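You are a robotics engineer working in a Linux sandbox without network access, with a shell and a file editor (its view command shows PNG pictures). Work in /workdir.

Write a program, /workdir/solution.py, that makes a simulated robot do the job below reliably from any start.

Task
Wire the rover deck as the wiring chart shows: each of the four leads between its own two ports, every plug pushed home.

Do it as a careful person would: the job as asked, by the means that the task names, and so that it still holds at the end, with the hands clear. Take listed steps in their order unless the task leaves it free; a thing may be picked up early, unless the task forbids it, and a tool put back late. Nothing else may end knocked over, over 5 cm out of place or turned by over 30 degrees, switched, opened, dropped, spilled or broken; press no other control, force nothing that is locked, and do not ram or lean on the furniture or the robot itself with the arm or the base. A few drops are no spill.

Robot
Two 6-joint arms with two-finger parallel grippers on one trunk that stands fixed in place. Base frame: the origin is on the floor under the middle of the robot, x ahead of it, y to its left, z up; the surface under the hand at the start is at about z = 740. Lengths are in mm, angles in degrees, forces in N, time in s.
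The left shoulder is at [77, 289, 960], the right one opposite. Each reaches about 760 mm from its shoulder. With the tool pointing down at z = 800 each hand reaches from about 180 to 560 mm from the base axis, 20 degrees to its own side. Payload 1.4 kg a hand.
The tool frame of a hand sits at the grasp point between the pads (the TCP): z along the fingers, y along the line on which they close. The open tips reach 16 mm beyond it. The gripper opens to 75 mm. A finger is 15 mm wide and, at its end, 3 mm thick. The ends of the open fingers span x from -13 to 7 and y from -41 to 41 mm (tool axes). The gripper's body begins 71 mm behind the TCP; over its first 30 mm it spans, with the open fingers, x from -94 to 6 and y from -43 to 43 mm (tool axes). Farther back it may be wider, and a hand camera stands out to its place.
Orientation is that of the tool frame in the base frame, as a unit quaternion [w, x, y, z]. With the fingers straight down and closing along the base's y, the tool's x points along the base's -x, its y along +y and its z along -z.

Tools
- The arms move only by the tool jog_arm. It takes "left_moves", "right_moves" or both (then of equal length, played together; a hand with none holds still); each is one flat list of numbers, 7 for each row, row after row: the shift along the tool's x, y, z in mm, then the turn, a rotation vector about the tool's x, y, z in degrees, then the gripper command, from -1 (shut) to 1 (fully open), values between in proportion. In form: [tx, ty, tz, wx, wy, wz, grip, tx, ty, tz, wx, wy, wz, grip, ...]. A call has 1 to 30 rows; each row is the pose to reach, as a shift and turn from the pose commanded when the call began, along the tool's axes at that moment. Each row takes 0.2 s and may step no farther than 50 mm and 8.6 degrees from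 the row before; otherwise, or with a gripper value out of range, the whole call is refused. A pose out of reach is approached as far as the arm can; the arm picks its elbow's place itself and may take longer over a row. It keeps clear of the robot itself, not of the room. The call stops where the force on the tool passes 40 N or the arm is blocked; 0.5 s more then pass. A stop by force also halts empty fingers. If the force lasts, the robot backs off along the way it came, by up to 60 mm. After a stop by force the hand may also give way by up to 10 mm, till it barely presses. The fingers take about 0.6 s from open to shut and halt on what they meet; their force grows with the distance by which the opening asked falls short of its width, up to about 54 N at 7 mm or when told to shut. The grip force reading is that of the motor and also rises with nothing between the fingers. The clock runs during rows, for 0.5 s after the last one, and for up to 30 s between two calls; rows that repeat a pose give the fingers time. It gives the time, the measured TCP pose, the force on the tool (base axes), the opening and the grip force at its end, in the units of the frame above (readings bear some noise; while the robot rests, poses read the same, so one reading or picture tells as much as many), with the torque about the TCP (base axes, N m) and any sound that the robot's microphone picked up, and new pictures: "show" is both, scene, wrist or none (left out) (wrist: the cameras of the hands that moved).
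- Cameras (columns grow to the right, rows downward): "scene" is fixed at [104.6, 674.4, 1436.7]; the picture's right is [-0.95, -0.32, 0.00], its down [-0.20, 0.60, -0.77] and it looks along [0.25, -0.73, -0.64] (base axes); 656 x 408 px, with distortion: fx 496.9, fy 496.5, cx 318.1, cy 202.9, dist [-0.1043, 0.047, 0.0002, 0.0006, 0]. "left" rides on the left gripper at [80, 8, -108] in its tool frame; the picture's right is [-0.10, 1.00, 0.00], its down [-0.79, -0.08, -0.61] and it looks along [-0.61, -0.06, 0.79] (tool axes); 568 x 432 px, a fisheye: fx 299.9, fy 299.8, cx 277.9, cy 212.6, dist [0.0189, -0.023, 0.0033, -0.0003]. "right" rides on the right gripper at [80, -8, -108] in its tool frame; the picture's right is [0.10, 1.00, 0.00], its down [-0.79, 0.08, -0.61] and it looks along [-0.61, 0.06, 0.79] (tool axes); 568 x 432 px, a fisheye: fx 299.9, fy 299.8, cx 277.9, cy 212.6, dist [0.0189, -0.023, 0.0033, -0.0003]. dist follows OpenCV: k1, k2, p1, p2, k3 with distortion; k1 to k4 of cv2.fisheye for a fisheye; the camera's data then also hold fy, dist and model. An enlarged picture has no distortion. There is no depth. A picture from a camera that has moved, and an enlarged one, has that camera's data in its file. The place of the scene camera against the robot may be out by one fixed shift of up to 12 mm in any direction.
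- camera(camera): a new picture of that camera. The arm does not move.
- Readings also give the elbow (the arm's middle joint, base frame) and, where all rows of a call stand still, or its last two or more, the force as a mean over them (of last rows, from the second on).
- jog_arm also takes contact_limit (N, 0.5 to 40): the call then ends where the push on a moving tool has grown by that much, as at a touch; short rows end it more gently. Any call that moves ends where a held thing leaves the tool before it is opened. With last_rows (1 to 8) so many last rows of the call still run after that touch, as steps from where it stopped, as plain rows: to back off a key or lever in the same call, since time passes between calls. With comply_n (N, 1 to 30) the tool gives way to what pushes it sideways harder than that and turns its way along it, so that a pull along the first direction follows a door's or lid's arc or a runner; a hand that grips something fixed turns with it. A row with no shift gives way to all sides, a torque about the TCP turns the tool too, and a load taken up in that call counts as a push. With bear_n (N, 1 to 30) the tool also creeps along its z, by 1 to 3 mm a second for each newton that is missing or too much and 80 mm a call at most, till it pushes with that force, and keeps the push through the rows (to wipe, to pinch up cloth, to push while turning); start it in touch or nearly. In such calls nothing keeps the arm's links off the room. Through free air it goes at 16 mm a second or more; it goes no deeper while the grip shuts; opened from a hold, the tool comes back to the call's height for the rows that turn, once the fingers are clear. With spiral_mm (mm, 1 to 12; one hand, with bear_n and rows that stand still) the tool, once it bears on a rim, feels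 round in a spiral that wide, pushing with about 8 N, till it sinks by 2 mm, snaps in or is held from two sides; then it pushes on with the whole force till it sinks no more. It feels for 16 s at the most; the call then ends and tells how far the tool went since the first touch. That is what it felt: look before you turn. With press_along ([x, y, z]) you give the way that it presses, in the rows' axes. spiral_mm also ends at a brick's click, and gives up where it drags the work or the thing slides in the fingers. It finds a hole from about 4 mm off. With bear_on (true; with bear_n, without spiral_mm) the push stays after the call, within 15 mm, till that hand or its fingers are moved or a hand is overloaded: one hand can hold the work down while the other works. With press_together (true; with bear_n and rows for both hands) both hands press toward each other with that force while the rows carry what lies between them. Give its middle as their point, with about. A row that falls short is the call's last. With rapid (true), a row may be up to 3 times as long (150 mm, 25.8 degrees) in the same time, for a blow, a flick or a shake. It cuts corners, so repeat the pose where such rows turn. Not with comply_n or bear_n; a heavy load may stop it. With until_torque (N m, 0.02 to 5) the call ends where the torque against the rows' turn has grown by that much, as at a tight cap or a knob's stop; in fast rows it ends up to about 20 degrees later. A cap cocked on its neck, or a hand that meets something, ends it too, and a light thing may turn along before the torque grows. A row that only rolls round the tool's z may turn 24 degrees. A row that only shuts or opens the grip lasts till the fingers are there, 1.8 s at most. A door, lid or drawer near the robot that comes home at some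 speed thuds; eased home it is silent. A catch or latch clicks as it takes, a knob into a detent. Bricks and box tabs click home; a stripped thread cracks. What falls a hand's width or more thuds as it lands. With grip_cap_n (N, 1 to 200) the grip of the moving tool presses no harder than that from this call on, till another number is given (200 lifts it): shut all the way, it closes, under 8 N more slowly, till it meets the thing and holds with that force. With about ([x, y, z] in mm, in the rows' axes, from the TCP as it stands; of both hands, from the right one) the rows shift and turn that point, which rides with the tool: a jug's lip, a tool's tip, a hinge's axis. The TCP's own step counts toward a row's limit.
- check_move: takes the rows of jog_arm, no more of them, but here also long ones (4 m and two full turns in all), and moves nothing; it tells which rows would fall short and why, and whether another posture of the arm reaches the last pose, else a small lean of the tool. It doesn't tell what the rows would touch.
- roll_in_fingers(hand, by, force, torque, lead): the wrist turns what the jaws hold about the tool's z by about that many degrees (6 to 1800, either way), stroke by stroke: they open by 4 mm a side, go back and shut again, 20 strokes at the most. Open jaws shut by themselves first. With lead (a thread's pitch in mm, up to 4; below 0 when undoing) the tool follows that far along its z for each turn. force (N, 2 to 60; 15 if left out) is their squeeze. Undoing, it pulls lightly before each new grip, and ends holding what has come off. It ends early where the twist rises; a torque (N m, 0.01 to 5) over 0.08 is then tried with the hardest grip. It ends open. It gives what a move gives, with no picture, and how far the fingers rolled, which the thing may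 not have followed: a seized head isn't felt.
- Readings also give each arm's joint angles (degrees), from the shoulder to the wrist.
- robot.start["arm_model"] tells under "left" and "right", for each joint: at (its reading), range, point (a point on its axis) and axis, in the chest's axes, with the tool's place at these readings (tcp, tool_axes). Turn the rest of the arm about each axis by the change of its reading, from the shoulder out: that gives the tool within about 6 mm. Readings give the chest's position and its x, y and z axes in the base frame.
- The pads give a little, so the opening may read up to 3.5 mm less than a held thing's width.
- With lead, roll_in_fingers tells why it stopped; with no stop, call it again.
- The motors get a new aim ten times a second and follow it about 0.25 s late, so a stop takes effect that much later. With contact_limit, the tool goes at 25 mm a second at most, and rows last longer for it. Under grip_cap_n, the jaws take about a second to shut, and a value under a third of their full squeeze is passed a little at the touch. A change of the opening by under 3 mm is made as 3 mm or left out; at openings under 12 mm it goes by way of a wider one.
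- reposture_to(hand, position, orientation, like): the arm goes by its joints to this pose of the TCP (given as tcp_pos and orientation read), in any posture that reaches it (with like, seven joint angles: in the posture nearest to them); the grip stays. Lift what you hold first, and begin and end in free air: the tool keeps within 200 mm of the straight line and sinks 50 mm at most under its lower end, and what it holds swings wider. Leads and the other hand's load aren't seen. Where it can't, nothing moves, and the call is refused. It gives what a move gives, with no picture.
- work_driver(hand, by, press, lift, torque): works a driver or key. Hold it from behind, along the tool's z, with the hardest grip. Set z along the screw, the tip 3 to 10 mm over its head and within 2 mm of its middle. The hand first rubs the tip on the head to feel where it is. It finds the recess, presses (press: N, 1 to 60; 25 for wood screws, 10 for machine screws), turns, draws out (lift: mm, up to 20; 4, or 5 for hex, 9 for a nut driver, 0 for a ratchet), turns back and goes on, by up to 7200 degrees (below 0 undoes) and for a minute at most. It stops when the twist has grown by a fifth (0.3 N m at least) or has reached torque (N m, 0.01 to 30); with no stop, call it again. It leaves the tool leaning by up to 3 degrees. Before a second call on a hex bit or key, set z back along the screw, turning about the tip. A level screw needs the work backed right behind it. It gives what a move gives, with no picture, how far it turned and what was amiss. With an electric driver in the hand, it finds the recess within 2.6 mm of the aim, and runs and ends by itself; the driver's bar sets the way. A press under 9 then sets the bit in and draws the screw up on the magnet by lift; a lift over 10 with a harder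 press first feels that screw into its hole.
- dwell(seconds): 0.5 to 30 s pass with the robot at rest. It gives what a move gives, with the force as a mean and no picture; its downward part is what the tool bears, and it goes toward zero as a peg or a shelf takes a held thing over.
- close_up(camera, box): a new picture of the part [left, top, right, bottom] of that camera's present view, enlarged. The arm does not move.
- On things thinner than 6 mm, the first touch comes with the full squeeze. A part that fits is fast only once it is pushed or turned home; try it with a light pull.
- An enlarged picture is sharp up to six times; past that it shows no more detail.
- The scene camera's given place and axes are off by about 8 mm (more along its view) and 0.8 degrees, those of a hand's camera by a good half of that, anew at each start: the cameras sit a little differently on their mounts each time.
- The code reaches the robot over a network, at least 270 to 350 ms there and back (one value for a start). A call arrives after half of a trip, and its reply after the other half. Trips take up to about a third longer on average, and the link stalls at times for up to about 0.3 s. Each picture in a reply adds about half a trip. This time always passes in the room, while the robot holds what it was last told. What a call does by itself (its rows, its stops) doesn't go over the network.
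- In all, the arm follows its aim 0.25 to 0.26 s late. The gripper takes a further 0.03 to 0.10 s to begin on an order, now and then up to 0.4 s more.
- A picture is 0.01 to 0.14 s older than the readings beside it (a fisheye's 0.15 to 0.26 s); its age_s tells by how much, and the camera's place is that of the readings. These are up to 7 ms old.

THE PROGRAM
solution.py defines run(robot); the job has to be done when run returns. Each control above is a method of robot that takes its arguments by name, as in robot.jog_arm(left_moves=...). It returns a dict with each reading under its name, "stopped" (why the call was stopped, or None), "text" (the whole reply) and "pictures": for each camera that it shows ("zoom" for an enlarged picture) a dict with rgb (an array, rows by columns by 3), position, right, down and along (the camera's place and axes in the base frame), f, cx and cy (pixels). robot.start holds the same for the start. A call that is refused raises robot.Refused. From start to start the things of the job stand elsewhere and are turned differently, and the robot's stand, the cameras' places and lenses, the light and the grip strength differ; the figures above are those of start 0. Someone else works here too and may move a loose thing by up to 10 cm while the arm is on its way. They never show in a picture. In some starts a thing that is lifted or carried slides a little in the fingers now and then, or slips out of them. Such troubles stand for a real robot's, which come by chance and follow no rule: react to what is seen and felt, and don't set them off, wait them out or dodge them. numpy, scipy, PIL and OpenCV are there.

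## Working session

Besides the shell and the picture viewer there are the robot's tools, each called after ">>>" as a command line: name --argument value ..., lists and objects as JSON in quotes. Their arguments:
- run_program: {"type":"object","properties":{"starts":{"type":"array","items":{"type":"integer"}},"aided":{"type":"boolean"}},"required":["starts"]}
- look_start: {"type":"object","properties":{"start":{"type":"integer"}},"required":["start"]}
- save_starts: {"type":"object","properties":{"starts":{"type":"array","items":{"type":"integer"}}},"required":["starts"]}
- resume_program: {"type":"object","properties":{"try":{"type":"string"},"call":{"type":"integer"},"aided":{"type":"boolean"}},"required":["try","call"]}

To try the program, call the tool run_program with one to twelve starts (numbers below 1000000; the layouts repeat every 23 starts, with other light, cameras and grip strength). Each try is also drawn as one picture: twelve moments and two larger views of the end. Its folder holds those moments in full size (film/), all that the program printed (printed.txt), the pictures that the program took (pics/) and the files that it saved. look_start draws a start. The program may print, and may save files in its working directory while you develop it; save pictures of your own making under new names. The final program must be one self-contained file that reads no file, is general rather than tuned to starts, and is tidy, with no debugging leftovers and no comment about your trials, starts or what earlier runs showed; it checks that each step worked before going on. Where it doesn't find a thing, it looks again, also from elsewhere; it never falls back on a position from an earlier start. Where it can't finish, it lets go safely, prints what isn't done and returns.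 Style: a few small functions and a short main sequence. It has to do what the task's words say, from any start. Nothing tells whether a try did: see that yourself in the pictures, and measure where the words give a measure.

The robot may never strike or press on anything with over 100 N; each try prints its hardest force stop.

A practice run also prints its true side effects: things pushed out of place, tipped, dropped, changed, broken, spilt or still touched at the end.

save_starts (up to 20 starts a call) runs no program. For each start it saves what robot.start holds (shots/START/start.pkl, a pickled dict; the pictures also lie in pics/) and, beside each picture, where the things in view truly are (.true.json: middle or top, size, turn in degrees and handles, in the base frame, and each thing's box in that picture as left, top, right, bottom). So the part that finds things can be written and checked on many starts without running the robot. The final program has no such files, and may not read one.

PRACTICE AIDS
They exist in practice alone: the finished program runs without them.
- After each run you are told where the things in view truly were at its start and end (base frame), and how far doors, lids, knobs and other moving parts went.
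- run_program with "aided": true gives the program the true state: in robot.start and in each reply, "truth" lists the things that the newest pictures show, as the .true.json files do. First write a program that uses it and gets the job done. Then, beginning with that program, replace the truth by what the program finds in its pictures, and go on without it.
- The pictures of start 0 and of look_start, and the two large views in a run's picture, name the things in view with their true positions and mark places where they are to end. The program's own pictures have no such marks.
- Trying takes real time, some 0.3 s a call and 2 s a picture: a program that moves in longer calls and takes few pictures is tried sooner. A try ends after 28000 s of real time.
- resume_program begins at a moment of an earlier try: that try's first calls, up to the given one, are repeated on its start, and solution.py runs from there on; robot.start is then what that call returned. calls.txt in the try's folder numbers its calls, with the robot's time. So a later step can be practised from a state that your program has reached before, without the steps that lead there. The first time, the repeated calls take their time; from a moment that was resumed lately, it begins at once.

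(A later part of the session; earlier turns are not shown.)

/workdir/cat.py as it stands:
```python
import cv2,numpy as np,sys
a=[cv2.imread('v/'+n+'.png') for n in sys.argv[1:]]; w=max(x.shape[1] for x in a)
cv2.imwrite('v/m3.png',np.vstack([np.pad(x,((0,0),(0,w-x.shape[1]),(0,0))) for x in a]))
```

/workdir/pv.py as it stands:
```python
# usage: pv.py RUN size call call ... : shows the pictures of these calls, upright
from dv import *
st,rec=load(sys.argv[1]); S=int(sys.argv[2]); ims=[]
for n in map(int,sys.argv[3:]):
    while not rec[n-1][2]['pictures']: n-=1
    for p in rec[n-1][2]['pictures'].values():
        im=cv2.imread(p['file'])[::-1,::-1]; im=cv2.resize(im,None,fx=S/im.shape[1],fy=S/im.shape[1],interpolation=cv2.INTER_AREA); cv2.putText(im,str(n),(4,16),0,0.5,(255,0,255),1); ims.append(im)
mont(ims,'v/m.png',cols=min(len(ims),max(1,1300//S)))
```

>>> run_program --starts '[44,45,46,47,48,49,50,51,52,53,59,62]'

```text
start 44: the program ran to its end; ended at 777 s after 357 calls; force stops 0; side effects: none; picture: runs/038_start44/film.png
truly, at the start (base frame, mm): red deck lead middle [396.0, 158.0, 743.0]; red plug middle [337.0, 64.0, 746.0], turned 160.0 degrees; red plug middle [380.0, 48.0, 746.0], turned 160.0 degrees; blue deck lead middle [483.0, 121.0, 743.0]; blue plug middle [453.0, 13.0, 746.0], turned 176.0 degrees; blue plug middle [499.0, 10.0, 746.0], turned 176.0 degrees; green deck lead middle [440.0, -248.0, 743.0]; green plug middle [448.0, -134.0, 746.0], turned -16.0 degrees; green plug middle [492.0, -147.0, 746.0], turned -16.0 degrees; yellow deck lead middle [326.0, -173.0, 743.0]; yellow plug middle [327.0, -50.0, 747.0], turned -12.0 degrees; yellow plug middle [373.0, -60.0, 747.0], turned -12.0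 degrees
truly, at the end (base frame, mm): red deck lead middle [449.0, 160.0, 753.0]; red plug middle [516.0, 100.0, 776.0], turned -90.0 degrees; red plug middle [500.0, 105.0, 749.0], turned -80.0 degrees; blue deck lead middle [426.0, 108.0, 769.0]; blue plug middle [515.0, 20.0, 776.0], turned -91.0 degrees; blue plug middle [514.0, 173.0, 776.0], turned -85.0 degrees; green deck lead middle [413.0, -96.0, 763.0]; green plug middle [518.0, -20.0, 776.0], turned -90.0 degrees; green plug middle [518.0, -172.0, 776.0], turned -90.0 degrees; yellow deck lead middle [324.0, -173.0, 743.0]; yellow plug middle [327.0, -50.0, 747.0], turned -12.0 degrees; yellow plug middle [373.0, -60.0, 747.0], turned -12.0 degrees; gps receiver middle [460.0, 520.0, 748.0], turned -90.0 degrees; teal mailer right inner wall middle [424.0, 617.0, 741.0], turned to 0.0 degrees (shut 90.0, open 0.0); teal mailer right wall top middle [424.0, 649.0, 741.0], turned to 0.0 degrees (shut 90.0, open 0.0); teal mailer right front ear middle [341.0, 691.0, 741.0], turned to -0.0 degrees (shut 90.0, open 0.0)
truly, parts that move: teal mailer right inner wall turns from 90 (shut) to 0 (open) degrees: 0 at the start, 0 to 0 on the way, 0 at the end; teal mailer right wall top turns from 90 (shut) to 0 (open) degrees: 0 at the start, 0 to 0 on the way, 0 at the end; teal mailer right front ear turns from 90 (shut) to 0 (open) degrees: -0 at the start, -0 to -0 on the way, -0 at the end; teal mailer right outer wall turns from 90 (shut) to 0 (open) degrees: -0 at the start, -0 to -0 on the way, -0 at the end
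Trying again: the left hand is held back
Trying again: no hand gets at the red lead
Trying again: no hand gets at the red lead
Trying again: no hand gets at the red lead
Trying again: no hand gets at the red lead
Trying again: no hand gets at the red lead
Trying again: no hand gets at the red lead
Trying again: no hand gets at the red lead
Trying again: no hand gets at the red lead
Trying again: no hand gets at the red lead
Not done: no red plug is home in BATTERY: 12 V OUT.
Not done: no yellow plug is home in COMPUTER: NET A.
Not done: no yellow plug is home in SCANNER: NET.

start 45: the program ran to its end; ended at 1181 s after 539 calls; force stops 0; side effects: none; picture: runs/038_start45/film.png
truly, at the start (base frame, mm): red deck lead middle [417.0, 136.0, 743.0]; red plug middle [367.0, 38.0, 746.0], turned 163.0 degrees; red plug middle [410.0, 24.0, 746.0], turned 163.0 degrees; blue deck lead middle [459.0, 285.0, 743.0]; blue plug middle [466.0, 174.0, 746.0], turned -164.0 degrees; blue plug middle [510.0, 187.0, 746.0], turned -164.0 degrees; green deck lead middle [463.0, -169.0, 743.0]; green plug middle [427.0, -61.0, 746.0], turned 7.0 degrees; green plug middle [472.0, -55.0, 746.0], turned 7.0 degrees; yellow deck lead middle [289.0, -174.0, 742.0]; yellow plug middle [330.0, -57.0, 747.0], turned -30.0 degrees; yellow plug middle [369.0, -81.0, 747.0], turned -30.0 degrees
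truly, at the end (base frame, mm): red deck lead middle [419.0, 200.0, 767.0]; red plug middle [516.0, 100.0, 776.0], turned -90.0 degrees; red plug middle [516.0, 262.0, 776.0], turned -90.0 degrees; blue deck lead middle [416.0, 106.0, 760.0]; blue plug middle [516.0, 20.0, 776.0], turned -91.0 degrees; blue plug middle [516.0, 175.0, 776.0], turned -90.0 degrees; green deck lead middle [485.0, -161.0, 775.0]; green plug middle [518.0, -21.0, 776.0], turned -88.0 degrees; green plug middle [518.0, -172.0, 776.0], turned -89.0 degrees; yellow deck lead middle [408.0, -157.0, 758.0]; yellow plug middle [518.0, -60.0, 776.0], turned -91.0 degrees; yellow plug middle [518.0, -259.0, 776.0], turned -92.0 degrees; gps receiver middle [460.0, 520.0, 748.0], turned -90.0 degrees; teal mailer right inner wall middle [424.0, 617.0, 741.0], turned to 0.0 degrees (shut 90.0, open 0.0); teal mailer right wall top middle [424.0, 649.0, 741.0], turned to 0.0 degrees (shut 90.0, open 0.0); teal mailer right front ear middle [341.0, 691.0, 741.0], turned to -0.0 degrees (shut 90.0, open 0.0)
truly, parts that move: teal mailer right inner wall turns from 90 (shut) to 0 (open) degrees: 0 at the start, 0 to 0 on the way, 0 at the end; teal mailer right wall top turns from 90 (shut) to 0 (open) degrees: 0 at the start, 0 to 0 on the way, 0 at the end; teal mailer right front ear turns from 90 (shut) to 0 (open) degrees: -0 at the start, -0 to -0 on the way, -0 at the end; teal mailer right outer wall turns from 90 (shut) to 0 (open) degrees: -0 at the start, -0 to -0 on the way, -0 at the end
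Trying again: the red plug sits badly in the fingers
Trying again: the red plug sits badly in the fingers

start 46: the program ran to its end; ended at 913 s after 413 calls; force stops 0; side effects: none; picture: runs/038_start46/film.png
truly, at the start (base frame, mm): red deck lead middle [283.0, 155.0, 743.0]; red plug middle [250.0, 48.0, 746.0], turned 175.0 degrees; red plug middle [296.0, 44.0, 746.0], turned 175.0 degrees; blue deck lead middle [380.0, 186.0, 743.0]; blue plug middle [393.0, 76.0, 746.0], turned -161.0 degrees; blue plug middle [436.0, 90.0, 746.0], turned -161.0 degrees; green deck lead middle [422.0, -109.0, 743.0]; green plug middle [403.0, 4.0, 746.0], turned -2.0 degrees; green plug middle [449.0, 2.0, 746.0], turned -2.0 degrees; yellow deck lead middle [237.0, -233.0, 742.0]; yellow plug middle [270.0, -115.0, 747.0], turned -26.0 degrees; yellow plug middle [311.0, -135.0, 747.0], turned -26.0 degrees; wiring chart middle [739.0, -59.0, 873.0], turned -91.0 degrees
truly, at the end (base frame, mm): red deck lead middle [364.0, 180.0, 761.0]; red plug middle [466.0, 100.0, 776.0], turned -89.0 degrees; red plug middle [466.0, 262.0, 776.0], turned -89.0 degrees; blue deck lead middle [367.0, 114.0, 763.0]; blue plug middle [466.0, 21.0, 776.0], turned -91.0 degrees; blue plug middle [466.0, 175.0, 776.0], turned -89.0 degrees; green deck lead middle [364.0, -95.0, 759.0]; green plug middle [468.0, -20.0, 776.0], turned -90.0 degrees; green plug middle [468.0, -172.0, 776.0], turned -90.0 degrees; yellow deck lead middle [358.0, -159.0, 759.0]; yellow plug middle [468.0, -60.0, 776.0], turned -91.0 degrees; yellow plug middle [468.0, -259.0, 776.0], turned -91.0 degrees; gps receiver middle [410.0, 520.0, 748.0], turned -90.0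 degrees; teal mailer right inner wall middle [373.0, 617.0, 741.0], turned to 0.0 degrees (shut 90.0, open 0.0); teal mailer right wall top middle [373.0, 649.0, 741.0], turned to 0.0 degrees (shut 90.0, open 0.0); teal mailer right front ear middle [291.0, 691.0, 741.0], turned to -0.0 degrees (shut 90.0, open 0.0)
truly, parts that move: teal mailer right inner wall turns from 90 (shut) to 0 (open) degrees: 0 at the start, 0 to 0 on the way, 0 at the end; teal mailer right wall top turns from 90 (shut) to 0 (open) degrees: 0 at the start, 0 to 0 on the way, 0 at the end; teal mailer right front ear turns from 90 (shut) to 0 (open) degrees: -0 at the start, -0 to -0 on the way, -0 at the end; teal mailer right outer wall turns from 90 (shut) to 0 (open) degrees: -0 at the start, -0 to -0 on the way, -0 at the end; teal mailer right back ear turns from 90 (shut) to 0 (open) degrees: 0 at the start, 0 to 0 on the way, 0 at the end

start 47: the program ran to its end; ended at 864 s after 384 calls; force stops 1, the hardest at 40 N; side effects: none; picture: runs/038_start47/film.png
truly, at the start (base frame, mm): red deck lead middle [391.0, 102.0, 743.0]; red plug middle [366.0, 15.0, 746.0], turned 146.0 degrees; red plug middle [404.0, -11.0, 746.0], turned 146.0 degrees; blue deck lead middle [418.0, 193.0, 743.0]; blue plug middle [419.0, 81.0, 746.0], turned -168.0 degrees; blue plug middle [463.0, 91.0, 746.0], turned -168.0 degrees; green deck lead middle [439.0, -215.0, 743.0]; green plug middle [469.0, -105.0, 746.0], turned -29.0 degrees; green plug middle [511.0, -127.0, 746.0], turned -27.0 degrees; yellow deck lead middle [383.0, -204.0, 744.0]; yellow plug middle [376.0, -83.0, 747.0], turned -4.0 degrees; yellow plug middle [421.0, -86.0, 747.0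], turned -9.0 degrees
truly, at the end (base frame, mm): red deck lead middle [420.0, 112.0, 761.0]; red plug middle [516.0, 50.0, 776.0], turned -89.0 degrees; red plug middle [516.0, 212.0, 776.0], turned -89.0 degrees; blue deck lead middle [414.0, 47.0, 759.0]; blue plug middle [516.0, -30.0, 776.0], turned -91.0 degrees; blue plug middle [516.0, 125.0, 776.0], turned -89.0 degrees; green deck lead middle [433.0, -179.0, 781.0]; green plug middle [518.0, -70.0, 776.0], turned -89.0 degrees; green plug middle [518.0, -222.0, 776.0], turned -90.0 degrees; yellow deck lead middle [440.0, -221.0, 765.0]; yellow plug middle [518.0, -110.0, 776.0], turned -89.0 degrees; yellow plug middle [518.0, -310.0, 776.0], turned -90.0 degrees; gps receiver middle [460.0, 470.0, 748.0], turned -90.0 degrees; teal mailer right inner wall middle [424.0, 567.0, 741.0], turned to 0.0 degrees (shut 90.0, open 0.0); teal mailer right wall top middle [424.0, 599.0, 741.0], turned to 0.0 degrees (shut 90.0, open 0.0); teal mailer right front ear middle [341.0, 641.0, 741.0], turned to -0.0 degrees (shut 90.0, open 0.0)
truly, parts that move: teal mailer right inner wall turns from 90 (shut) to 0 (open) degrees: 0 at the start, 0 to 0 on the way, 0 at the end; teal mailer right wall top turns from 90 (shut) to 0 (open) degrees: 0 at the start, 0 to 0 on the way, 0 at the end; teal mailer right front ear turns from 90 (shut) to 0 (open) degrees: -0 at the start, -0 to -0 on the way, -0 at the end
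Trying again: the yellow plug has slipped

start 48: the program ran to its end; ended at 739 s after 346 calls; force stops 0; side effects: none; picture: runs/038_start48/film.png
truly, at the start (base frame, mm): red deck lead middle [265.0, 289.0, 743.0]; red plug middle [258.0, 177.0, 746.0], turned -172.0 degrees; red plug middle [303.0, 184.0, 746.0], turned -172.0 degrees; blue deck lead middle [459.0, 196.0, 743.0]; blue plug middle [382.0, 115.0, 746.0], turned 149.0 degrees; blue plug middle [421.0, 91.0, 746.0], turned 149.0 degrees; green deck lead middle [426.0, -199.0, 743.0]; green plug middle [369.0, -101.0, 746.0], turned 19.0 degrees; green plug middle [412.0, -86.0, 746.0], turned 19.0 degrees; yellow deck lead middle [281.0, -131.0, 743.0]; yellow plug middle [279.0, -8.0, 747.0], turned -10.0 degrees; yellow plug middle [324.0, -16.0, 747.0], turned -10.0 degrees
truly, at the end (base frame, mm): red deck lead middle [364.0, 230.0, 759.0]; red plug middle [466.0, 150.0, 776.0], turned -90.0 degrees; red plug middle [466.0, 312.0, 776.0], turned -88.0 degrees; blue deck lead middle [438.0, 175.0, 754.0]; blue plug middle [466.0, 70.0, 776.0], turned -89.0 degrees; blue plug middle [465.0, 225.0, 777.0], turned -89.0 degrees; green deck lead middle [368.0, -67.0, 760.0]; green plug middle [468.0, 30.0, 776.0], turned -89.0 degrees; green plug middle [469.0, -122.0, 776.0], turned -90.0 degrees; yellow deck lead middle [361.0, -96.0, 760.0]; yellow plug middle [468.0, -10.0, 776.0], turned -90.0 degrees; yellow plug middle [468.0, -210.0, 776.0], turned -91.0 degrees; gps receiver middle [410.0, 570.0, 748.0], turned -90.0 degrees; teal mailer right inner wall middle [373.0, 667.0, 741.0], turned to 0.0 degrees (shut 90.0, open 0.0); teal mailer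 right wall top middle [373.0, 699.0, 741.0], turned to 0.0 degrees (shut 90.0, open 0.0)
truly, parts that move: teal mailer right inner wall turns from 90 (shut) to 0 (open) degrees: 0 at the start, 0 to 0 on the way, 0 at the end; teal mailer right wall top turns from 90 (shut) to 0 (open) degrees: 0 at the start, 0 to 0 on the way, 0 at the end; teal mailer right outer wall turns from 90 (shut) to 0 (open) degrees: -0 at the start, -0 to -0 on the way, -0 at the end

start 49: the program ran to its end; ended at 695 s after 334 calls; force stops 0; side effects: none; picture: runs/038_start49/film.png
truly, at the start (base frame, mm): red deck lead middle [305.0, 217.0, 743.0]; red plug middle [254.0, 118.0, 746.0], turned 165.0 degrees; red plug middle [298.0, 106.0, 746.0], turned 165.0 degrees; blue deck lead middle [399.0, 209.0, 743.0]; blue plug middle [367.0, 102.0, 746.0], turned 175.0 degrees; blue plug middle [413.0, 98.0, 746.0], turned 175.0 degrees; green deck lead middle [456.0, -168.0, 743.0]; green plug middle [403.0, -67.0, 746.0], turned 16.0 degrees; green plug middle [447.0, -55.0, 746.0], turned 16.0 degrees; yellow deck lead middle [247.0, -140.0, 743.0]; yellow plug middle [282.0, -22.0, 747.0], turned -28.0 degrees; yellow plug middle [323.0, -44.0, 747.0], turned -28.0 degrees; gps receiver middle [410.0, 570.0, 748.0], turned -90.0 degrees
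truly, at the end (base frame, mm): red deck lead middle [364.0, 230.0, 762.0]; red plug middle [466.0, 150.0, 776.0], turned -89.0 degrees; red plug middle [466.0, 312.0, 776.0], turned -89.0 degrees; blue deck lead middle [367.0, 164.0, 764.0]; blue plug middle [466.0, 70.0, 776.0], turned -91.0 degrees; blue plug middle [466.0, 225.0, 776.0], turned -90.0 degrees; green deck lead middle [372.0, -74.0, 760.0]; green plug middle [468.0, 30.0, 776.0], turned -89.0 degrees; green plug middle [468.0, -122.0, 776.0], turned -90.0 degrees; yellow deck lead middle [361.0, -102.0, 758.0]; yellow plug middle [468.0, -10.0, 776.0], turned -90.0 degrees; yellow plug middle [468.0, -210.0, 776.0], turned -91.0 degrees; gps receiver middle [410.0, 570.0, 748.0], turned -90.0 degrees; teal mailer right inner wall middle [374.0, 667.0, 741.0], turned to 0.0 degrees (shut 90.0, open 0.0); teal mailer right wall top middle [374.0, 699.0, 741.0], turned to 0.0 degrees (shut 90.0, open 0.0)
truly, parts that move: teal mailer right inner wall turns from 90 (shut) to 0 (open) degrees: 0 at the start, 0 to 0 on the way, 0 at the end; teal mailer right wall top turns from 90 (shut) to 0 (open) degrees: 0 at the start, 0 to 0 on the way, 0 at the end

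start 50: the program ran to its end; ended at 757 s after 373 calls; force stops 0; side effects: none; picture: runs/038_start50/film.png
truly, at the start (base frame, mm): red deck lead middle [322.0, 87.0, 743.0]; red plug middle [282.0, -17.0, 746.0], turned 171.0 degrees; red plug middle [327.0, -24.0, 746.0], turned 171.0 degrees; blue deck lead middle [369.0, 180.0, 743.0]; blue plug middle [385.0, 69.0, 746.0], turned -162.0 degrees; blue plug middle [428.0, 85.0, 746.0], turned -160.0 degrees; green deck lead middle [456.0, -276.0, 743.0]; green plug middle [382.0, -189.0, 746.0], turned 28.0 degrees; green plug middle [423.0, -167.0, 746.0], turned 28.0 degrees; yellow deck lead middle [316.0, -301.0, 743.0]; yellow plug middle [259.0, -192.0, 747.0], turned 17.0 degrees; yellow plug middle [303.0, -179.0, 747.0], turned 17.0 degrees; gps receiver middle [410.0, 470.0, 748.0], turned -90.0 degrees
truly, at the end (base frame, mm): red deck lead middle [364.0, 132.0, 761.0]; red plug middle [466.0, 50.0, 776.0], turned -90.0 degrees; red plug middle [466.0, 212.0, 776.0], turned -90.0 degrees; blue deck lead middle [368.0, 68.0, 763.0]; blue plug middle [466.0, -29.0, 776.0], turned -93.0 degrees; blue plug middle [466.0, 125.0, 776.0], turned -90.0 degrees; green deck lead middle [364.0, -146.0, 761.0]; green plug middle [468.0, -70.0, 776.0], turned -90.0 degrees; green plug middle [468.0, -222.0, 776.0], turned -90.0 degrees; yellow deck lead middle [359.0, -207.0, 759.0]; yellow plug middle [468.0, -110.0, 776.0], turned -90.0 degrees; yellow plug middle [468.0, -310.0, 776.0], turned -90.0 degrees; gps receiver middle [410.0, 470.0, 748.0], turned -90.0 degrees; teal mailer right inner wall middle [374.0, 567.0, 741.0], turned to 0.0 degrees (shut 90.0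, open 0.0); teal mailer right wall top middle [374.0, 599.0, 741.0], turned to 0.0 degrees (shut 90.0, open 0.0); teal mailer right front ear middle [291.0, 641.0, 741.0], turned to -0.0 degrees (shut 90.0, open 0.0)
truly, parts that move: teal mailer right inner wall turns from 90 (shut) to 0 (open) degrees: 0 at the start, 0 to 0 on the way, 0 at the end; teal mailer right wall top turns from 90 (shut) to 0 (open) degrees: 0 at the start, 0 to 0 on the way, 0 at the end; teal mailer right front ear turns from 90 (shut) to 0 (open) degrees: -0 at the start, -0 to -0 on the way, -0 at the end
Trying again: the yellow plug sits badly in the fingers

start 51: the program ran to its end; ended at 866 s after 398 calls; force stops 0; side effects: none; picture: runs/038_start51/film.png
truly, at the start (base frame, mm): red deck lead middle [425.0, 376.0, 743.0]; red plug middle [400.0, 268.0, 746.0], turned 179.0 degrees; red plug middle [446.0, 267.0, 746.0], turned 179.0 degrees; blue deck lead middle [474.0, 252.0, 744.0]; blue plug middle [459.0, 143.0, 746.0], turned -179.0 degrees; blue plug middle [505.0, 145.0, 746.0], turned -179.0 degrees; green deck lead middle [393.0, -33.0, 743.0]; green plug middle [406.0, 78.0, 746.0], turned -18.0 degrees; green plug middle [450.0, 68.0, 746.0], turned -18.0 degrees; yellow deck lead middle [269.0, -55.0, 740.0]; yellow plug middle [312.0, 72.0, 747.0], turned -21.0 degrees; yellow plug middle [347.0, 24.0, 747.0], turned -25.0 degrees
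truly, at the end (base frame, mm): red deck lead middle [415.0, 280.0, 759.0]; red plug middle [516.0, 200.0, 776.0], turned -89.0 degrees; red plug middle [516.0, 362.0, 776.0], turned -89.0 degrees; blue deck lead middle [433.0, 196.0, 759.0]; blue plug middle [516.0, 275.0, 776.0], turned -90.0 degrees; blue plug middle [516.0, 120.0, 776.0], turned -91.0 degrees; green deck lead middle [413.0, 5.0, 759.0]; green plug middle [518.0, 80.0, 776.0], turned -90.0 degrees; green plug middle [518.0, -72.0, 776.0], turned -90.0 degrees; yellow deck lead middle [408.0, -60.0, 758.0]; yellow plug middle [518.0, 40.0, 776.0], turned -90.0 degrees; yellow plug middle [518.0, -160.0, 776.0], turned -90.0 degrees; gps receiver middle [460.0, 620.0, 748.0], turned -90.0 degrees
truly, parts that move: teal mailer right inner wall turns from 90 (shut) to 0 (open) degrees: 0 at the start, 0 to 0 on the way, 0 at the end; teal mailer right wall top turns from 90 (shut) to 0 (open) degrees: 0 at the start, 0 to 0 on the way, 0 at the end

start 52: the program ran to its end; ended at 734 s after 335 calls; force stops 0; side effects: none; picture: runs/038_start52/film.png
truly, at the start (base frame, mm): red deck lead middle [325.0, 300.0, 743.0]; red plug middle [281.0, 198.0, 746.0], turned 169.0 degrees; red plug middle [326.0, 188.0, 746.0], turned 169.0 degrees; blue deck lead middle [469.0, 258.0, 743.0]; blue plug middle [393.0, 176.0, 746.0], turned 149.0 degrees; blue plug middle [433.0, 152.0, 746.0], turned 149.0 degrees; green deck lead middle [472.0, -22.0, 743.0]; green plug middle [395.0, 62.0, 746.0], turned 31.0 degrees; green plug middle [434.0, 85.0, 746.0], turned 31.0 degrees; yellow deck lead middle [312.0, -60.0, 743.0]; yellow plug middle [280.0, 59.0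, 747.0], turned 4.0 degrees; yellow plug middle [326.0, 62.0, 747.0], turned 4.0 degrees; gps receiver middle [410.0, 620.0, 748.0], turned -90.0 degrees; wiring chart middle [704.0, 101.0, 873.0], turned -91.0 degrees
truly, at the end (base frame, mm): red deck lead middle [365.0, 281.0, 759.0]; red plug middle [466.0, 200.0, 776.0], turned -90.0 degrees; red plug middle [466.0, 362.0, 776.0], turned -90.0 degrees; blue deck lead middle [438.0, 225.0, 754.0]; blue plug middle [466.0, 120.0, 776.0], turned -90.0 degrees; blue plug middle [465.0, 275.0, 777.0], turned -90.0 degrees; green deck lead middle [441.0, -19.0, 753.0]; green plug middle [468.0, 80.0, 776.0], turned -90.0 degrees; green plug middle [468.0, -72.0, 776.0], turned -90.0 degrees; yellow deck lead middle [358.0, -60.0, 757.0]; yellow plug middle [468.0, 40.0, 776.0], turned -90.0 degrees; yellow plug middle [468.0, -160.0, 776.0], turned -90.0 degrees; gps receiver middle [410.0, 620.0, 748.0], turned -90.0 degrees; teal mailer right inner wall middle [373.0, 717.0, 741.0], turned to 0.0 degrees (shut 90.0, open 0.0)
truly, parts that move: teal mailer right inner wall turns from 90 (shut) to 0 (open) degrees: 0 at the start, 0 to 0 on the way, 0 at the end; teal mailer right wall top turns from 90 (shut) to 0 (open) degrees: 0 at the start, 0 to 0 on the way, 0 at the end

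start 53: the program ran to its end; ended at 955 s after 439 calls; force stops 2, the hardest at 40 N; side effects: none; picture: runs/038_start53/film.png
truly, at the start (base frame, mm): red deck lead middle [238.0, 107.0, 742.0]; red plug middle [275.0, 2.0, 746.0], turned -148.0 degrees; red plug middle [314.0, 26.0, 746.0], turned -148.0 degrees; blue deck lead middle [390.0, 119.0, 743.0]; blue plug middle [408.0, 8.0, 746.0], turned -159.0 degrees; blue plug middle [451.0, 25.0, 746.0], turned -159.0 degrees; green deck lead middle [402.0, -199.0, 744.0]; green plug middle [413.0, -85.0, 746.0], turned -19.0 degrees; green plug middle [459.0, -99.0, 746.0], turned -17.0 degrees; yellow deck lead middle [358.0, -169.0, 743.0]; yellow plug middle [291.0, -68.0, 747.0], turned 20.0 degrees; yellow plug middle [331.0, -47.0, 747.0], turned 20.0 degrees
truly, at the end (base frame, mm): red deck lead middle [397.0, 112.0, 752.0]; red plug middle [464.0, 50.0, 776.0], turned -89.0 degrees; red plug middle [443.0, 46.0, 748.0], turned -100.0 degrees; blue deck lead middle [382.0, 39.0, 773.0]; blue plug middle [465.0, -30.0, 775.0], turned -88.0 degrees; blue plug middle [465.0, 124.0, 775.0], turned -86.0 degrees; green deck lead middle [374.0, -177.0, 761.0]; green plug middle [468.0, -70.0, 776.0], turned -90.0 degrees; green plug middle [468.0, -222.0, 776.0], turned -90.0 degrees; yellow deck lead middle [359.0, -209.0, 758.0]; yellow plug middle [468.0, -110.0, 776.0], turned -90.0 degrees; yellow plug middle [468.0, -310.0, 776.0], turned -90.0 degrees; gps receiver middle [410.0, 470.0, 748.0], turned -90.0 degrees; teal mailer right inner wall middle [373.0, 567.0, 741.0], turned to 0.0 degrees (shut 90.0, open 0.0); teal mailer right wall top middle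 [373.0, 599.0, 741.0], turned to 0.0 degrees (shut 90.0, open 0.0); teal mailer right front ear middle [291.0, 641.0, 741.0], turned to -0.0 degrees (shut 90.0, open 0.0)
truly, parts that move: teal mailer right inner wall turns from 90 (shut) to 0 (open) degrees: 0 at the start, 0 to 0 on the way, 0 at the end; teal mailer right wall top turns from 90 (shut) to 0 (open) degrees: 0 at the start, 0 to 0 on the way, 0 at the end; teal mailer right front ear turns from 90 (shut) to 0 (open) degrees: -0 at the start, -0 to -0 on the way, -0 at the end; teal mailer right outer wall turns from 90 (shut) to 0 (open) degrees: -0 at the start, -0 to -0 on the way, -0 at the end
Trying again: the left hand is held back
Trying again: no hand gets at the red lead
Trying again: no hand gets at the red lead
Trying again: no hand gets at the red lead
Trying again: the fingers did not close on the red plug alone
Trying again: the left arm halted: stopped in row 9 (left hand): the force on the tool passed its limit at 40 N (the readings are from after the stop); the commanded pose is now the measured one
Trying again: the red plug is not where it was
Trying again: the red plug is not where it was
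Trying again: the left arm halted: stopped in row 9 (left hand): the force on the tool passed its limit at 40 N (the readings are from after the stop); the commanded pose is now the measured one
Trying again: no hand gets at the red lead
Not done: no red plug is home in BATTERY: 12 V OUT.

start 59: the program ran to its end; ended at 927 s after 441 calls; force stops 0; side effects: none; picture: runs/038_start59/film.png
truly, at the start (base frame, mm): red deck lead middle [356.0, 208.0, 744.0]; red plug middle [286.0, 121.0, 746.0], turned 156.0 degrees; red plug middle [329.0, 100.0, 746.0], turned 154.0 degrees; blue deck lead middle [380.0, 238.0, 746.0]; blue plug middle [414.0, 131.0, 746.0], turned -150.0 degrees; blue plug middle [453.0, 154.0, 746.0], turned -150.0 degrees; green deck lead middle [434.0, -225.0, 743.0]; green plug middle [417.0, -112.0, 746.0], turned -3.0 degrees; green plug middle [463.0, -114.0, 746.0], turned -3.0 degrees; yellow deck lead middle [339.0, -211.0, 743.0]; yellow plug middle [264.0, -113.0, 747.0], turned 27.0 degrees; yellow plug middle [305.0, -93.0, 747.0], turned 27.0 degrees; gps receiver middle [410.0, 570.0, 748.0], turned -90.0 degrees
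truly, at the end (base frame, mm): red deck lead middle [392.0, 244.0, 767.0]; red plug middle [466.0, 150.0, 776.0], turned 90.0 degrees; red plug middle [466.0, 312.0, 776.0], turned -97.0 degrees; blue deck lead middle [420.0, 199.0, 778.0]; blue plug middle [465.0, 71.0, 776.0], turned -93.0 degrees; blue plug middle [466.0, 225.0, 775.0], turned -90.0 degrees; green deck lead middle [363.0, -45.0, 759.0]; green plug middle [468.0, 30.0, 776.0], turned -90.0 degrees; green plug middle [468.0, -122.0, 776.0], turned -91.0 degrees; yellow deck lead middle [358.0, -110.0, 758.0]; yellow plug middle [468.0, -10.0, 776.0], turned -90.0 degrees; yellow plug middle [468.0, -210.0, 776.0], turned -90.0 degrees; gps receiver middle [410.0, 570.0, 748.0], turned -90.0 degrees; teal mailer right inner wall middle [373.0, 667.0, 741.0], turned to 0.0 degrees (shut 90.0, open 0.0); teal mailer right wall top middle [373.0, 699.0, 741.0], turned to 0.0 degrees (shut 90.0, open 0.0); teal mailer right front ear middle [291.0, 741.0, 741.0], turned to -0.0 degrees (shut 90.0, open 0.0)
truly, parts that move: teal mailer right inner wall turns from 90 (shut) to 0 (open) degrees: 0 at the start, 0 to 0 on the way, 0 at the end; teal mailer right wall top turns from 90 (shut) to 0 (open) degrees: 0 at the start, 0 to 0 on the way, 0 at the end; teal mailer right front ear turns from 90 (shut) to 0 (open) degrees: -0 at the start, -0 to -0 on the way, -0 at the end; teal mailer right back ear turns from 90 (shut) to 0 (open) degrees: 0 at the start, 0 to 0 on the way, 0 at the end; teal mailer right lid wing turns from 90 (shut) to 0 (open) degrees: 0 at the start, 0 to 0 on the way, 0 at the end; teal mailer right outer wall turns from 90 (shut) to 0 (open) degrees: -0 at the start,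 -0 to -0 on the way, -0 at the end
Trying again: no hand gets at the green lead
Trying again: no hand gets at the green lead

start 62: the program ran to its end; ended at 985 s after 500 calls; force stops 2, the hardest at 41 N; side effects: none; picture: runs/038_start62/film.png
truly, at the start (base frame, mm): red deck lead middle [272.0, 155.0, 743.0]; red plug middle [244.0, 47.0, 746.0], turned 177.0 degrees; red plug middle [290.0, 45.0, 746.0], turned 177.0 degrees; blue deck lead middle [359.0, 251.0, 743.0]; blue plug middle [382.0, 142.0, 746.0], turned -156.0 degrees; blue plug middle [424.0, 161.0, 746.0], turned -156.0 degrees; green deck lead middle [453.0, -113.0, 743.0]; green plug middle [398.0, -13.0, 746.0], turned 17.0 degrees; green plug middle [442.0, 1.0, 746.0], turned 17.0 degrees; yellow deck lead middle [279.0, -201.0, 743.0]; yellow plug middle [266.0, -79.0, 747.0], turned -5.0 degrees; yellow plug middle [312.0, -82.0, 747.0], turned -5.0 degrees
truly, at the end (base frame, mm): red deck lead middle [272.0, 155.0, 743.0]; red plug middle [244.0, 47.0, 746.0], turned 177.0 degrees; red plug middle [290.0, 45.0, 746.0], turned 177.0 degrees; blue deck lead middle [363.0, 98.0, 761.0]; blue plug middle [466.0, 20.0, 776.0], turned -90.0 degrees; blue plug middle [466.0, 175.0, 776.0], turned -90.0 degrees; green deck lead middle [363.0, -97.0, 760.0]; green plug middle [468.0, -20.0, 776.0], turned -90.0 degrees; green plug middle [468.0, -172.0, 776.0], turned -90.0 degrees; yellow deck lead middle [298.0, -57.0, 751.0]; yellow plug middle [468.0, -60.0, 776.0], turned -90.0 degrees; yellow plug middle [295.0, -167.0, 747.0], turned -116.0 degrees; gps receiver middle [410.0, 520.0, 748.0], turned -90.0 degrees; teal mailer right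 inner wall middle [373.0, 617.0, 741.0], turned to 0.0 degrees (shut 90.0, open 0.0); teal mailer right wall top middle [373.0, 649.0, 741.0], turned to 0.0 degrees (shut 90.0, open 0.0); teal mailer right front ear middle [291.0, 691.0, 741.0], turned to -0.0 degrees (shut 90.0, open 0.0)
truly, parts that move: teal mailer right inner wall turns from 90 (shut) to 0 (open) degrees: 0 at the start, 0 to 0 on the way, 0 at the end; teal mailer right wall top turns from 90 (shut) to 0 (open) degrees: 0 at the start, 0 to 0 on the way, 0 at the end; teal mailer right front ear turns from 90 (shut) to 0 (open) degrees: -0 at the start, -0 to -0 on the way, -0 at the end; teal mailer right outer wall turns from 90 (shut) to 0 (open) degrees: -0 at the start, -0 to -0 on the way, -0 at the end; teal mailer right back ear turns from 90 (shut) to 0 (open) degrees: 0 at the start, 0 to 0 on the way, 0 at the end
Trying again: the right arm halted: stopped in row 7 (right hand): the force on the tool passed its limit at 40 N (the readings are from after the stop); the commanded pose is now the measured one
Trying again: the right hand is held back
Trying again: no hand gets at the yellow lead
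Trying again: the right hand is held back
Trying again: the right hand is held back
Trying again: the right hand is held back
Trying again: the right hand is held back
Trying again: the right arm can't reach that far
Trying again: the right arm can't reach that far
Trying again: the right arm can't reach that far
Not done: no red plug is home in BATTERY: 12 V OUT.
Not done: no red plug is home in COMPUTER: 12 V IN.
Not done: no yellow plug is home in SCANNER: NET.
```

```bash
cd /workdir && for s in 44 53 62 45 59; do echo == $s; python3 jb.py 038_start$s | cut -c1-200 | uniq -f2 | sed 's/=>.*=>.*=>.*/final/; s/hand gets at the/nohand/g'; done
```

```text
== 44
40 cp0 @52 b CAMER [-32 -6 r-2 h-93] l b21 o35 (-11 142 18) w16.2 |-14.2 |-5.2SS =>-0.1(1.0)
76 cp1 @81 b USB B [-74 70 r-1 h-37] l b21 o35 (0 147 0) w16.2 |-16.0SS =>0.3(1.0)
102 cp2 @113 g DRIVE [-36 -134 r-1 h74] r b21 o30 (0 147 0) w10.9 |-21.0SS =>-0.1(1.0)
135 cp3 @140 g SERIA [-43 -93 r0 h16] r b21 o30 (0 147 0) w10.9 |-20.9 |-5.3SS =>-0.1(1.0)
163 cp4 @175 r 12 V [-199 47 r0 h-107] l b21 o31 (0 147 0) w12.2 |-16.2 |-5.6SS =>0.2(1.0)
201 cp5 @206 r BATTE [-158 31 r0 h-119] l b21 o31 (0 147 0) w12.2 =>none !left hand is held back
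225 cp6 cand cand cand !no nohand red plug !nohand red lead
241 cp7 cand !no nohand red plug !nohand red lead
253 cp8 cand cand cand !no nohand red plug !nohand red lead
285 cp10 cand !no nohand red plug !nohand red lead
313 cp12 cand cand cand !no nohand red plug !nohand red lead
329 cp13 cand !no nohand red plug !nohand red lead
== 53
38 cp0 @50 g DRIVE [-18 -35 r-1 h74] r b21 o22 (-4 142 -12) w11.2 |-19.1 |-5.7 |-4.7 |-4.8 |-5.6SS =>-0.2(1.0)
81 cp1 @86 g SERIA [-60 -34 r1 h42] r b21 o30 (0 147 0) w11.2 |-21.2 |-5.5 |-4.5SS =>-0.0(1.0)
112 cp2 @125 b CAMER [-26 60 r2 h-69] l b21 o35 (4 142 12) w16.9 |-13.1 |-5.7SS =>0.2(1.0)
149 cp3 @155 b USB B [-68 48 r0 h-45] r b21 o35 (0 147 0) w16.2 |-14.2 |-5.8SS =>0.1(1.0)
179 cp4 @187 y SCANN [-156 15 r0 h110] r b21 o34 (0 147 0) w15.1 |-18.0 |-2.0SS =>0.3(1.0)
214 cp5 @219 y NET A [-174 -61 r0 h77] r b21 o34 (0 147 0) w15.1 |-18.5 |-4.9SS =>-0.1(1.0)
243 cp6 !no nohand red plug @252 r 12 V [-198 35 r2 h-59] l b21 o31 (0 147 0) w12.2 |-15.3SS =>-0.5(1.0)
274 cp7 @279 r BATTE [-180 37 r1 h-124] l b21 o31 (0 147 0) w12.2 =>none !left hand is held back
298 cp8 !no nohand red plug !nohand red lead
312 cp10 cand !no nohand red plug @325 TUG left 0 0[-95, 155, 2, -67, -142, 213, 8, -67] w2.2
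333 cp11 !no nohand red plug !nohand red lead
340 cp12 @345 r over [-40 80 r2 h-28] l b30 o24 (11 143 38) ->[-117 69 r0 h-25] w0.0 !fingers did not close on the red plug alone
353 cp13 cand @363 r BATTE [-29 93 r2 h-26] l b25 o31 (-15 146 5) w12.2 =>none !left arm halted: stopped in row 9 (left hand): t
377 cp14 @387 r BATTE [-25 96 r11 h-18] l b21 o31 (1 142 4) =>none !red plug is not where it was
394 cp15 cand @404 r BATTE [-24 95 r5 h-18] l b21 o31 (0 147 0) c1 =>none !red plug is not where it was
410 cp16 @415 r BATTE [-25 95 r3 h-18] l b21 o31 (-33 137 -2) c8 w12.2 =>none !left arm halted: stopped in row 9 (left hand): t
430 cp17 !no nohand red plug !nohand red lead
== 62
42 cp0 @64 g DRIVE [-43 11 r-1 h107] r b21 o30 (31 144 -9) w11.0 |-16.8 |-6.5 |-5.8SS =>-0.1(1.0)
91 cp1 @96 g SERIA [-82 -19 r0 h53] r b21 o30 (0 147 0) w11.0 |-20.9 |-6.1SS =>-0.0(1.0)
120 cp2 @140 b CAMER [-49 145 r1 h-66] l b21 o35 (0 142 0) w16.0 |-14.8 |-3.7SS =>0.1(1.0)
163 cp3 @168 b USB B [-47 88 r0 h-22] l b21 o35 (0 147 0) w16.2 |-15.1SS =>0.2(1.0)
189 cp4 !no nohand yellow plug @215 y NET A [-215 -65 r0 h86] r b21 o34 (0 147 0) =>none !right arm halted: stopped in row 7 (right hand):
225 cp5 !no nohand yellow plug @253 y NET A [-215 -65 r0 h86] r b21 o34 (0 147 0) w15.0 |-21.1 |-5.1SS =>-0.2(1.0)
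277 cp6 !no nohand yellow plug @284 TUG right 0 0[-196, -132, 2, 48, -216, -173, 8, 48] w3.2
292 cp7 @303 y SCANN [-143 -164 r1 h-10] r b21 o34 (0 147 0) w0.0 !right hand is held back
312 cp8 !the yellow plug is not where it was !nohand yellow lead
325 cp9 @337 y SCANN [-143 -163 r-1 h-10] r b21 o34 (0 147 0) w0.0 !right hand is held back
347 cp10 @360 y SCANN [-143 -164 r-1 h-10] r b25 o34 (0 147 0) w0.0 !right hand is held back
371 cp11 @386 y SCANN [-142 -164 r0 h-10] r b25 o34 (0 147 0) !right hand is held back
396 cp12 !the right arm halted: stopped in row 13 (right h @403 TUG right 0 0[-193, -156, 2, -10, -224, -151, 8, -10] w7.2
411 cp13 @425 y SCANN [-175 -171 r-1 h-26] r b21 o34 (0 147 0) w0.0 !right hand is held back
434 cp14 @448 y SCANN [-175 -173 r0 h-26] r b21 o34 (0 147 0) w0.0 !right arm can't reach that far
455 cp15 @469 y SCANN [-176 -173 r0 h-26] r b25 o34 (0 147 0) w0.0 !right arm can't reach that far
477 cp16 @491 y SCANN [-176 -174 r-1 h-26] r b25 o34 (0 147 0) w0.0 !right arm can't reach that far
== 45
40 cp0 !no nohand blue plug @58 b over [-58 158 r1 h-75] l b9 o28 (0 160 0) c4 ->[-166 161 r0 h-75] w16.0
68 cp1 @84 b over [-13 171 r-1 h-59] l b30 o28 (8 145 26) ->[-86 236 r0 h-75] w16.2
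94 cp2 @110 g DRIVE [-60 -39 r0 h97] r b21 o30 (0 147 0) w11.2 |-18.9 |-4.4SS =>-0.0(1.0)
135 cp3 @144 g SERIA [-99 -53 r0 h54] r b21 o30 (0 147 0) w11.0 |-20.5 |-5.4SS =>0.1(1.0)
168 cp4 @179 b CAMER [-81 232 r0 h-66] l b21 o35 (0 142 0) w16.2 |-13.7 |-4.4SS =>-0.1(1.0)
203 cp5 @208 b USB B [-176 75 r0 h-81] l b21 o35 (0 147 0) w16.0 |-15.1 |-5.5SS =>0.3(1.0)
232 cp6 @240 r BATTE [-128 12 r0 h-113] l b21 o31 (0 147 0) w12.1 |-16.0 =>none !red plug sits badly in the fingers
261 cp7 cand @286 y SCANN [-155 -68 r1 h59] r b25 o26 (0 147 0) c1 w15.1 |-18.7 |-2.5SS =>-0.1(1.0)
311 cp8 @316 y NET A [-199 -43 r0 h78] r b21 o34 (0 147 0) w15.1 |-23.7 |-6.6 |-3.2SS =>-0.1(1.0)
343 cp9 cand @369 r BATTE [-181 81 r-48 h71] l b21 o31 (38 141 22) w12.2 |-19.7 |-5.5SS =>-0.7(1.0)
395 cp10 cand cand cand cand cand cand @423 TUG left 0 180[-229, 238, 2, -160, -80, 250, 170, 180, -110, 373, 8, -150] w2.2
432 cp11 @437 r 12 V [-239 240 r0 h-141] l b25 o31 (-35 150 -6) w12.2 |-13.8 =>none !red plug sits badly in the fingers
462 cp12 @467 r 12 V [-210 205 r0 h-114] l b21 o31 (0 147 0) w12.2 |-15.1SS =>-0.6(1.0)
491 cp13 final
509 cp14 RESEAT 12 V OUT w12.1 =>-0.6(1.0)
519 cp15 final
== 59
40 cp0 !no nohand green plug !no nohand green plug !nohand green lead
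79 cp2 @94 b CAMER [-16 91 r0 h-60] l b21 o27 (4 142 12) w16.1 |-13.8 |-4.6 |-4.5SS =>-0.1(1.0)
121 cp3 @126 b USB B [-67 73 r2 h-35] l b21 o35 (0 147 0) w16.1 |-16.0 |-5.7SS =>0.2(1.0)
149 cp4 @161 g SERIA [-62 -152 r-1 h87] r b21 o30 (0 147 0) w10.9 |-21.6 |-4.9SS =>0.2(1.0)
186 cp5 @195 g DRIVE [-22 -136 r-1 h-18] r b21 o30 (0 147 0) w11.2 |-20.8 |-5.1SS =>-0.0(1.0)
218 cp6 @229 r BATTE [-166 36 r2 h-100] l b21 o31 (0 147 0) w12.0 |-14.5 |-6.2SS =>-0.5(1.0)
256 cp7 @261 r 12 V [-198 115 r0 h-140] l b21 o31 (-15 146 5) w12.2 |-13.7 |-5.7SS =>-0.6(1.0)
287 cp8 @298 y SCANN [-181 -129 r0 h117] r b21 o34 (0 147 0) w15.1 |-19.5 |-3.5 |-2.5SS =>0.3(1.0)
328 cp9 @333 y NET A [-209 -161 r0 h91] r b21 o34 (0 147 0) w15.1 |-21.2 |-4.2SS =>0.1(1.0)
359 cp10 final
377 cp11 RESEAT R: USB B w16.1 =>-2.9(1.0)
387 cp12 RESEAT R: USB B w16.1 =>-2.6(1.0)
398 cp13 RESEAT R: USB B w16.1 =>-2.1(1.0)
409 cp14 RESEAT R: USB B w16.1 =>-0.3(1.0)
420 cp15 final
```

```bash
cd /workdir && python3 pv.py 038_start44 430 166 175 186 203 206 214 227 234 240 && cp v/m.png v/m1.png && python3 pv.py 038_start53 430 245 249 276 279 287 300 && python3 cat.py m1 m; awk '$1>=206 && $1<=225' runs/038_start44/log.txt | cut -c1-150
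```

```text
206 cover 199 0 0.0
206 JOB red BATTERY: 12 V OUT [-157.8    31.31   -0.38 -119.03] left 21 31 [  0. 147.   0.] None
209 pick [-157.44   30.28    6.39    0.2    -0.27 -118.9 ] hand [ 0.2   1.57 39.87]
211 pick [-155.9    30.6     7.01    0.15   -0.62 -118.65] hand [-0.46 -0.23 12.97]
212 down [ 1.81 -1.31  3.4 ] [ 3.4 -0.3  1.9]
213 width 12.2
213 lift 70 [ 0.06 -6.85 -0.  ]
215 held 0.80 [-20.14  -0.07  -4.61  -0.32 146.27   0.26] 11.9
225 reg 16
225 inspect BATTERY: 12 V OUT 0.00 [0. 0. 0. 0. 0. 0.]
225 TROUBLE the left hand is held back
225 CHECKPOINT 6
```

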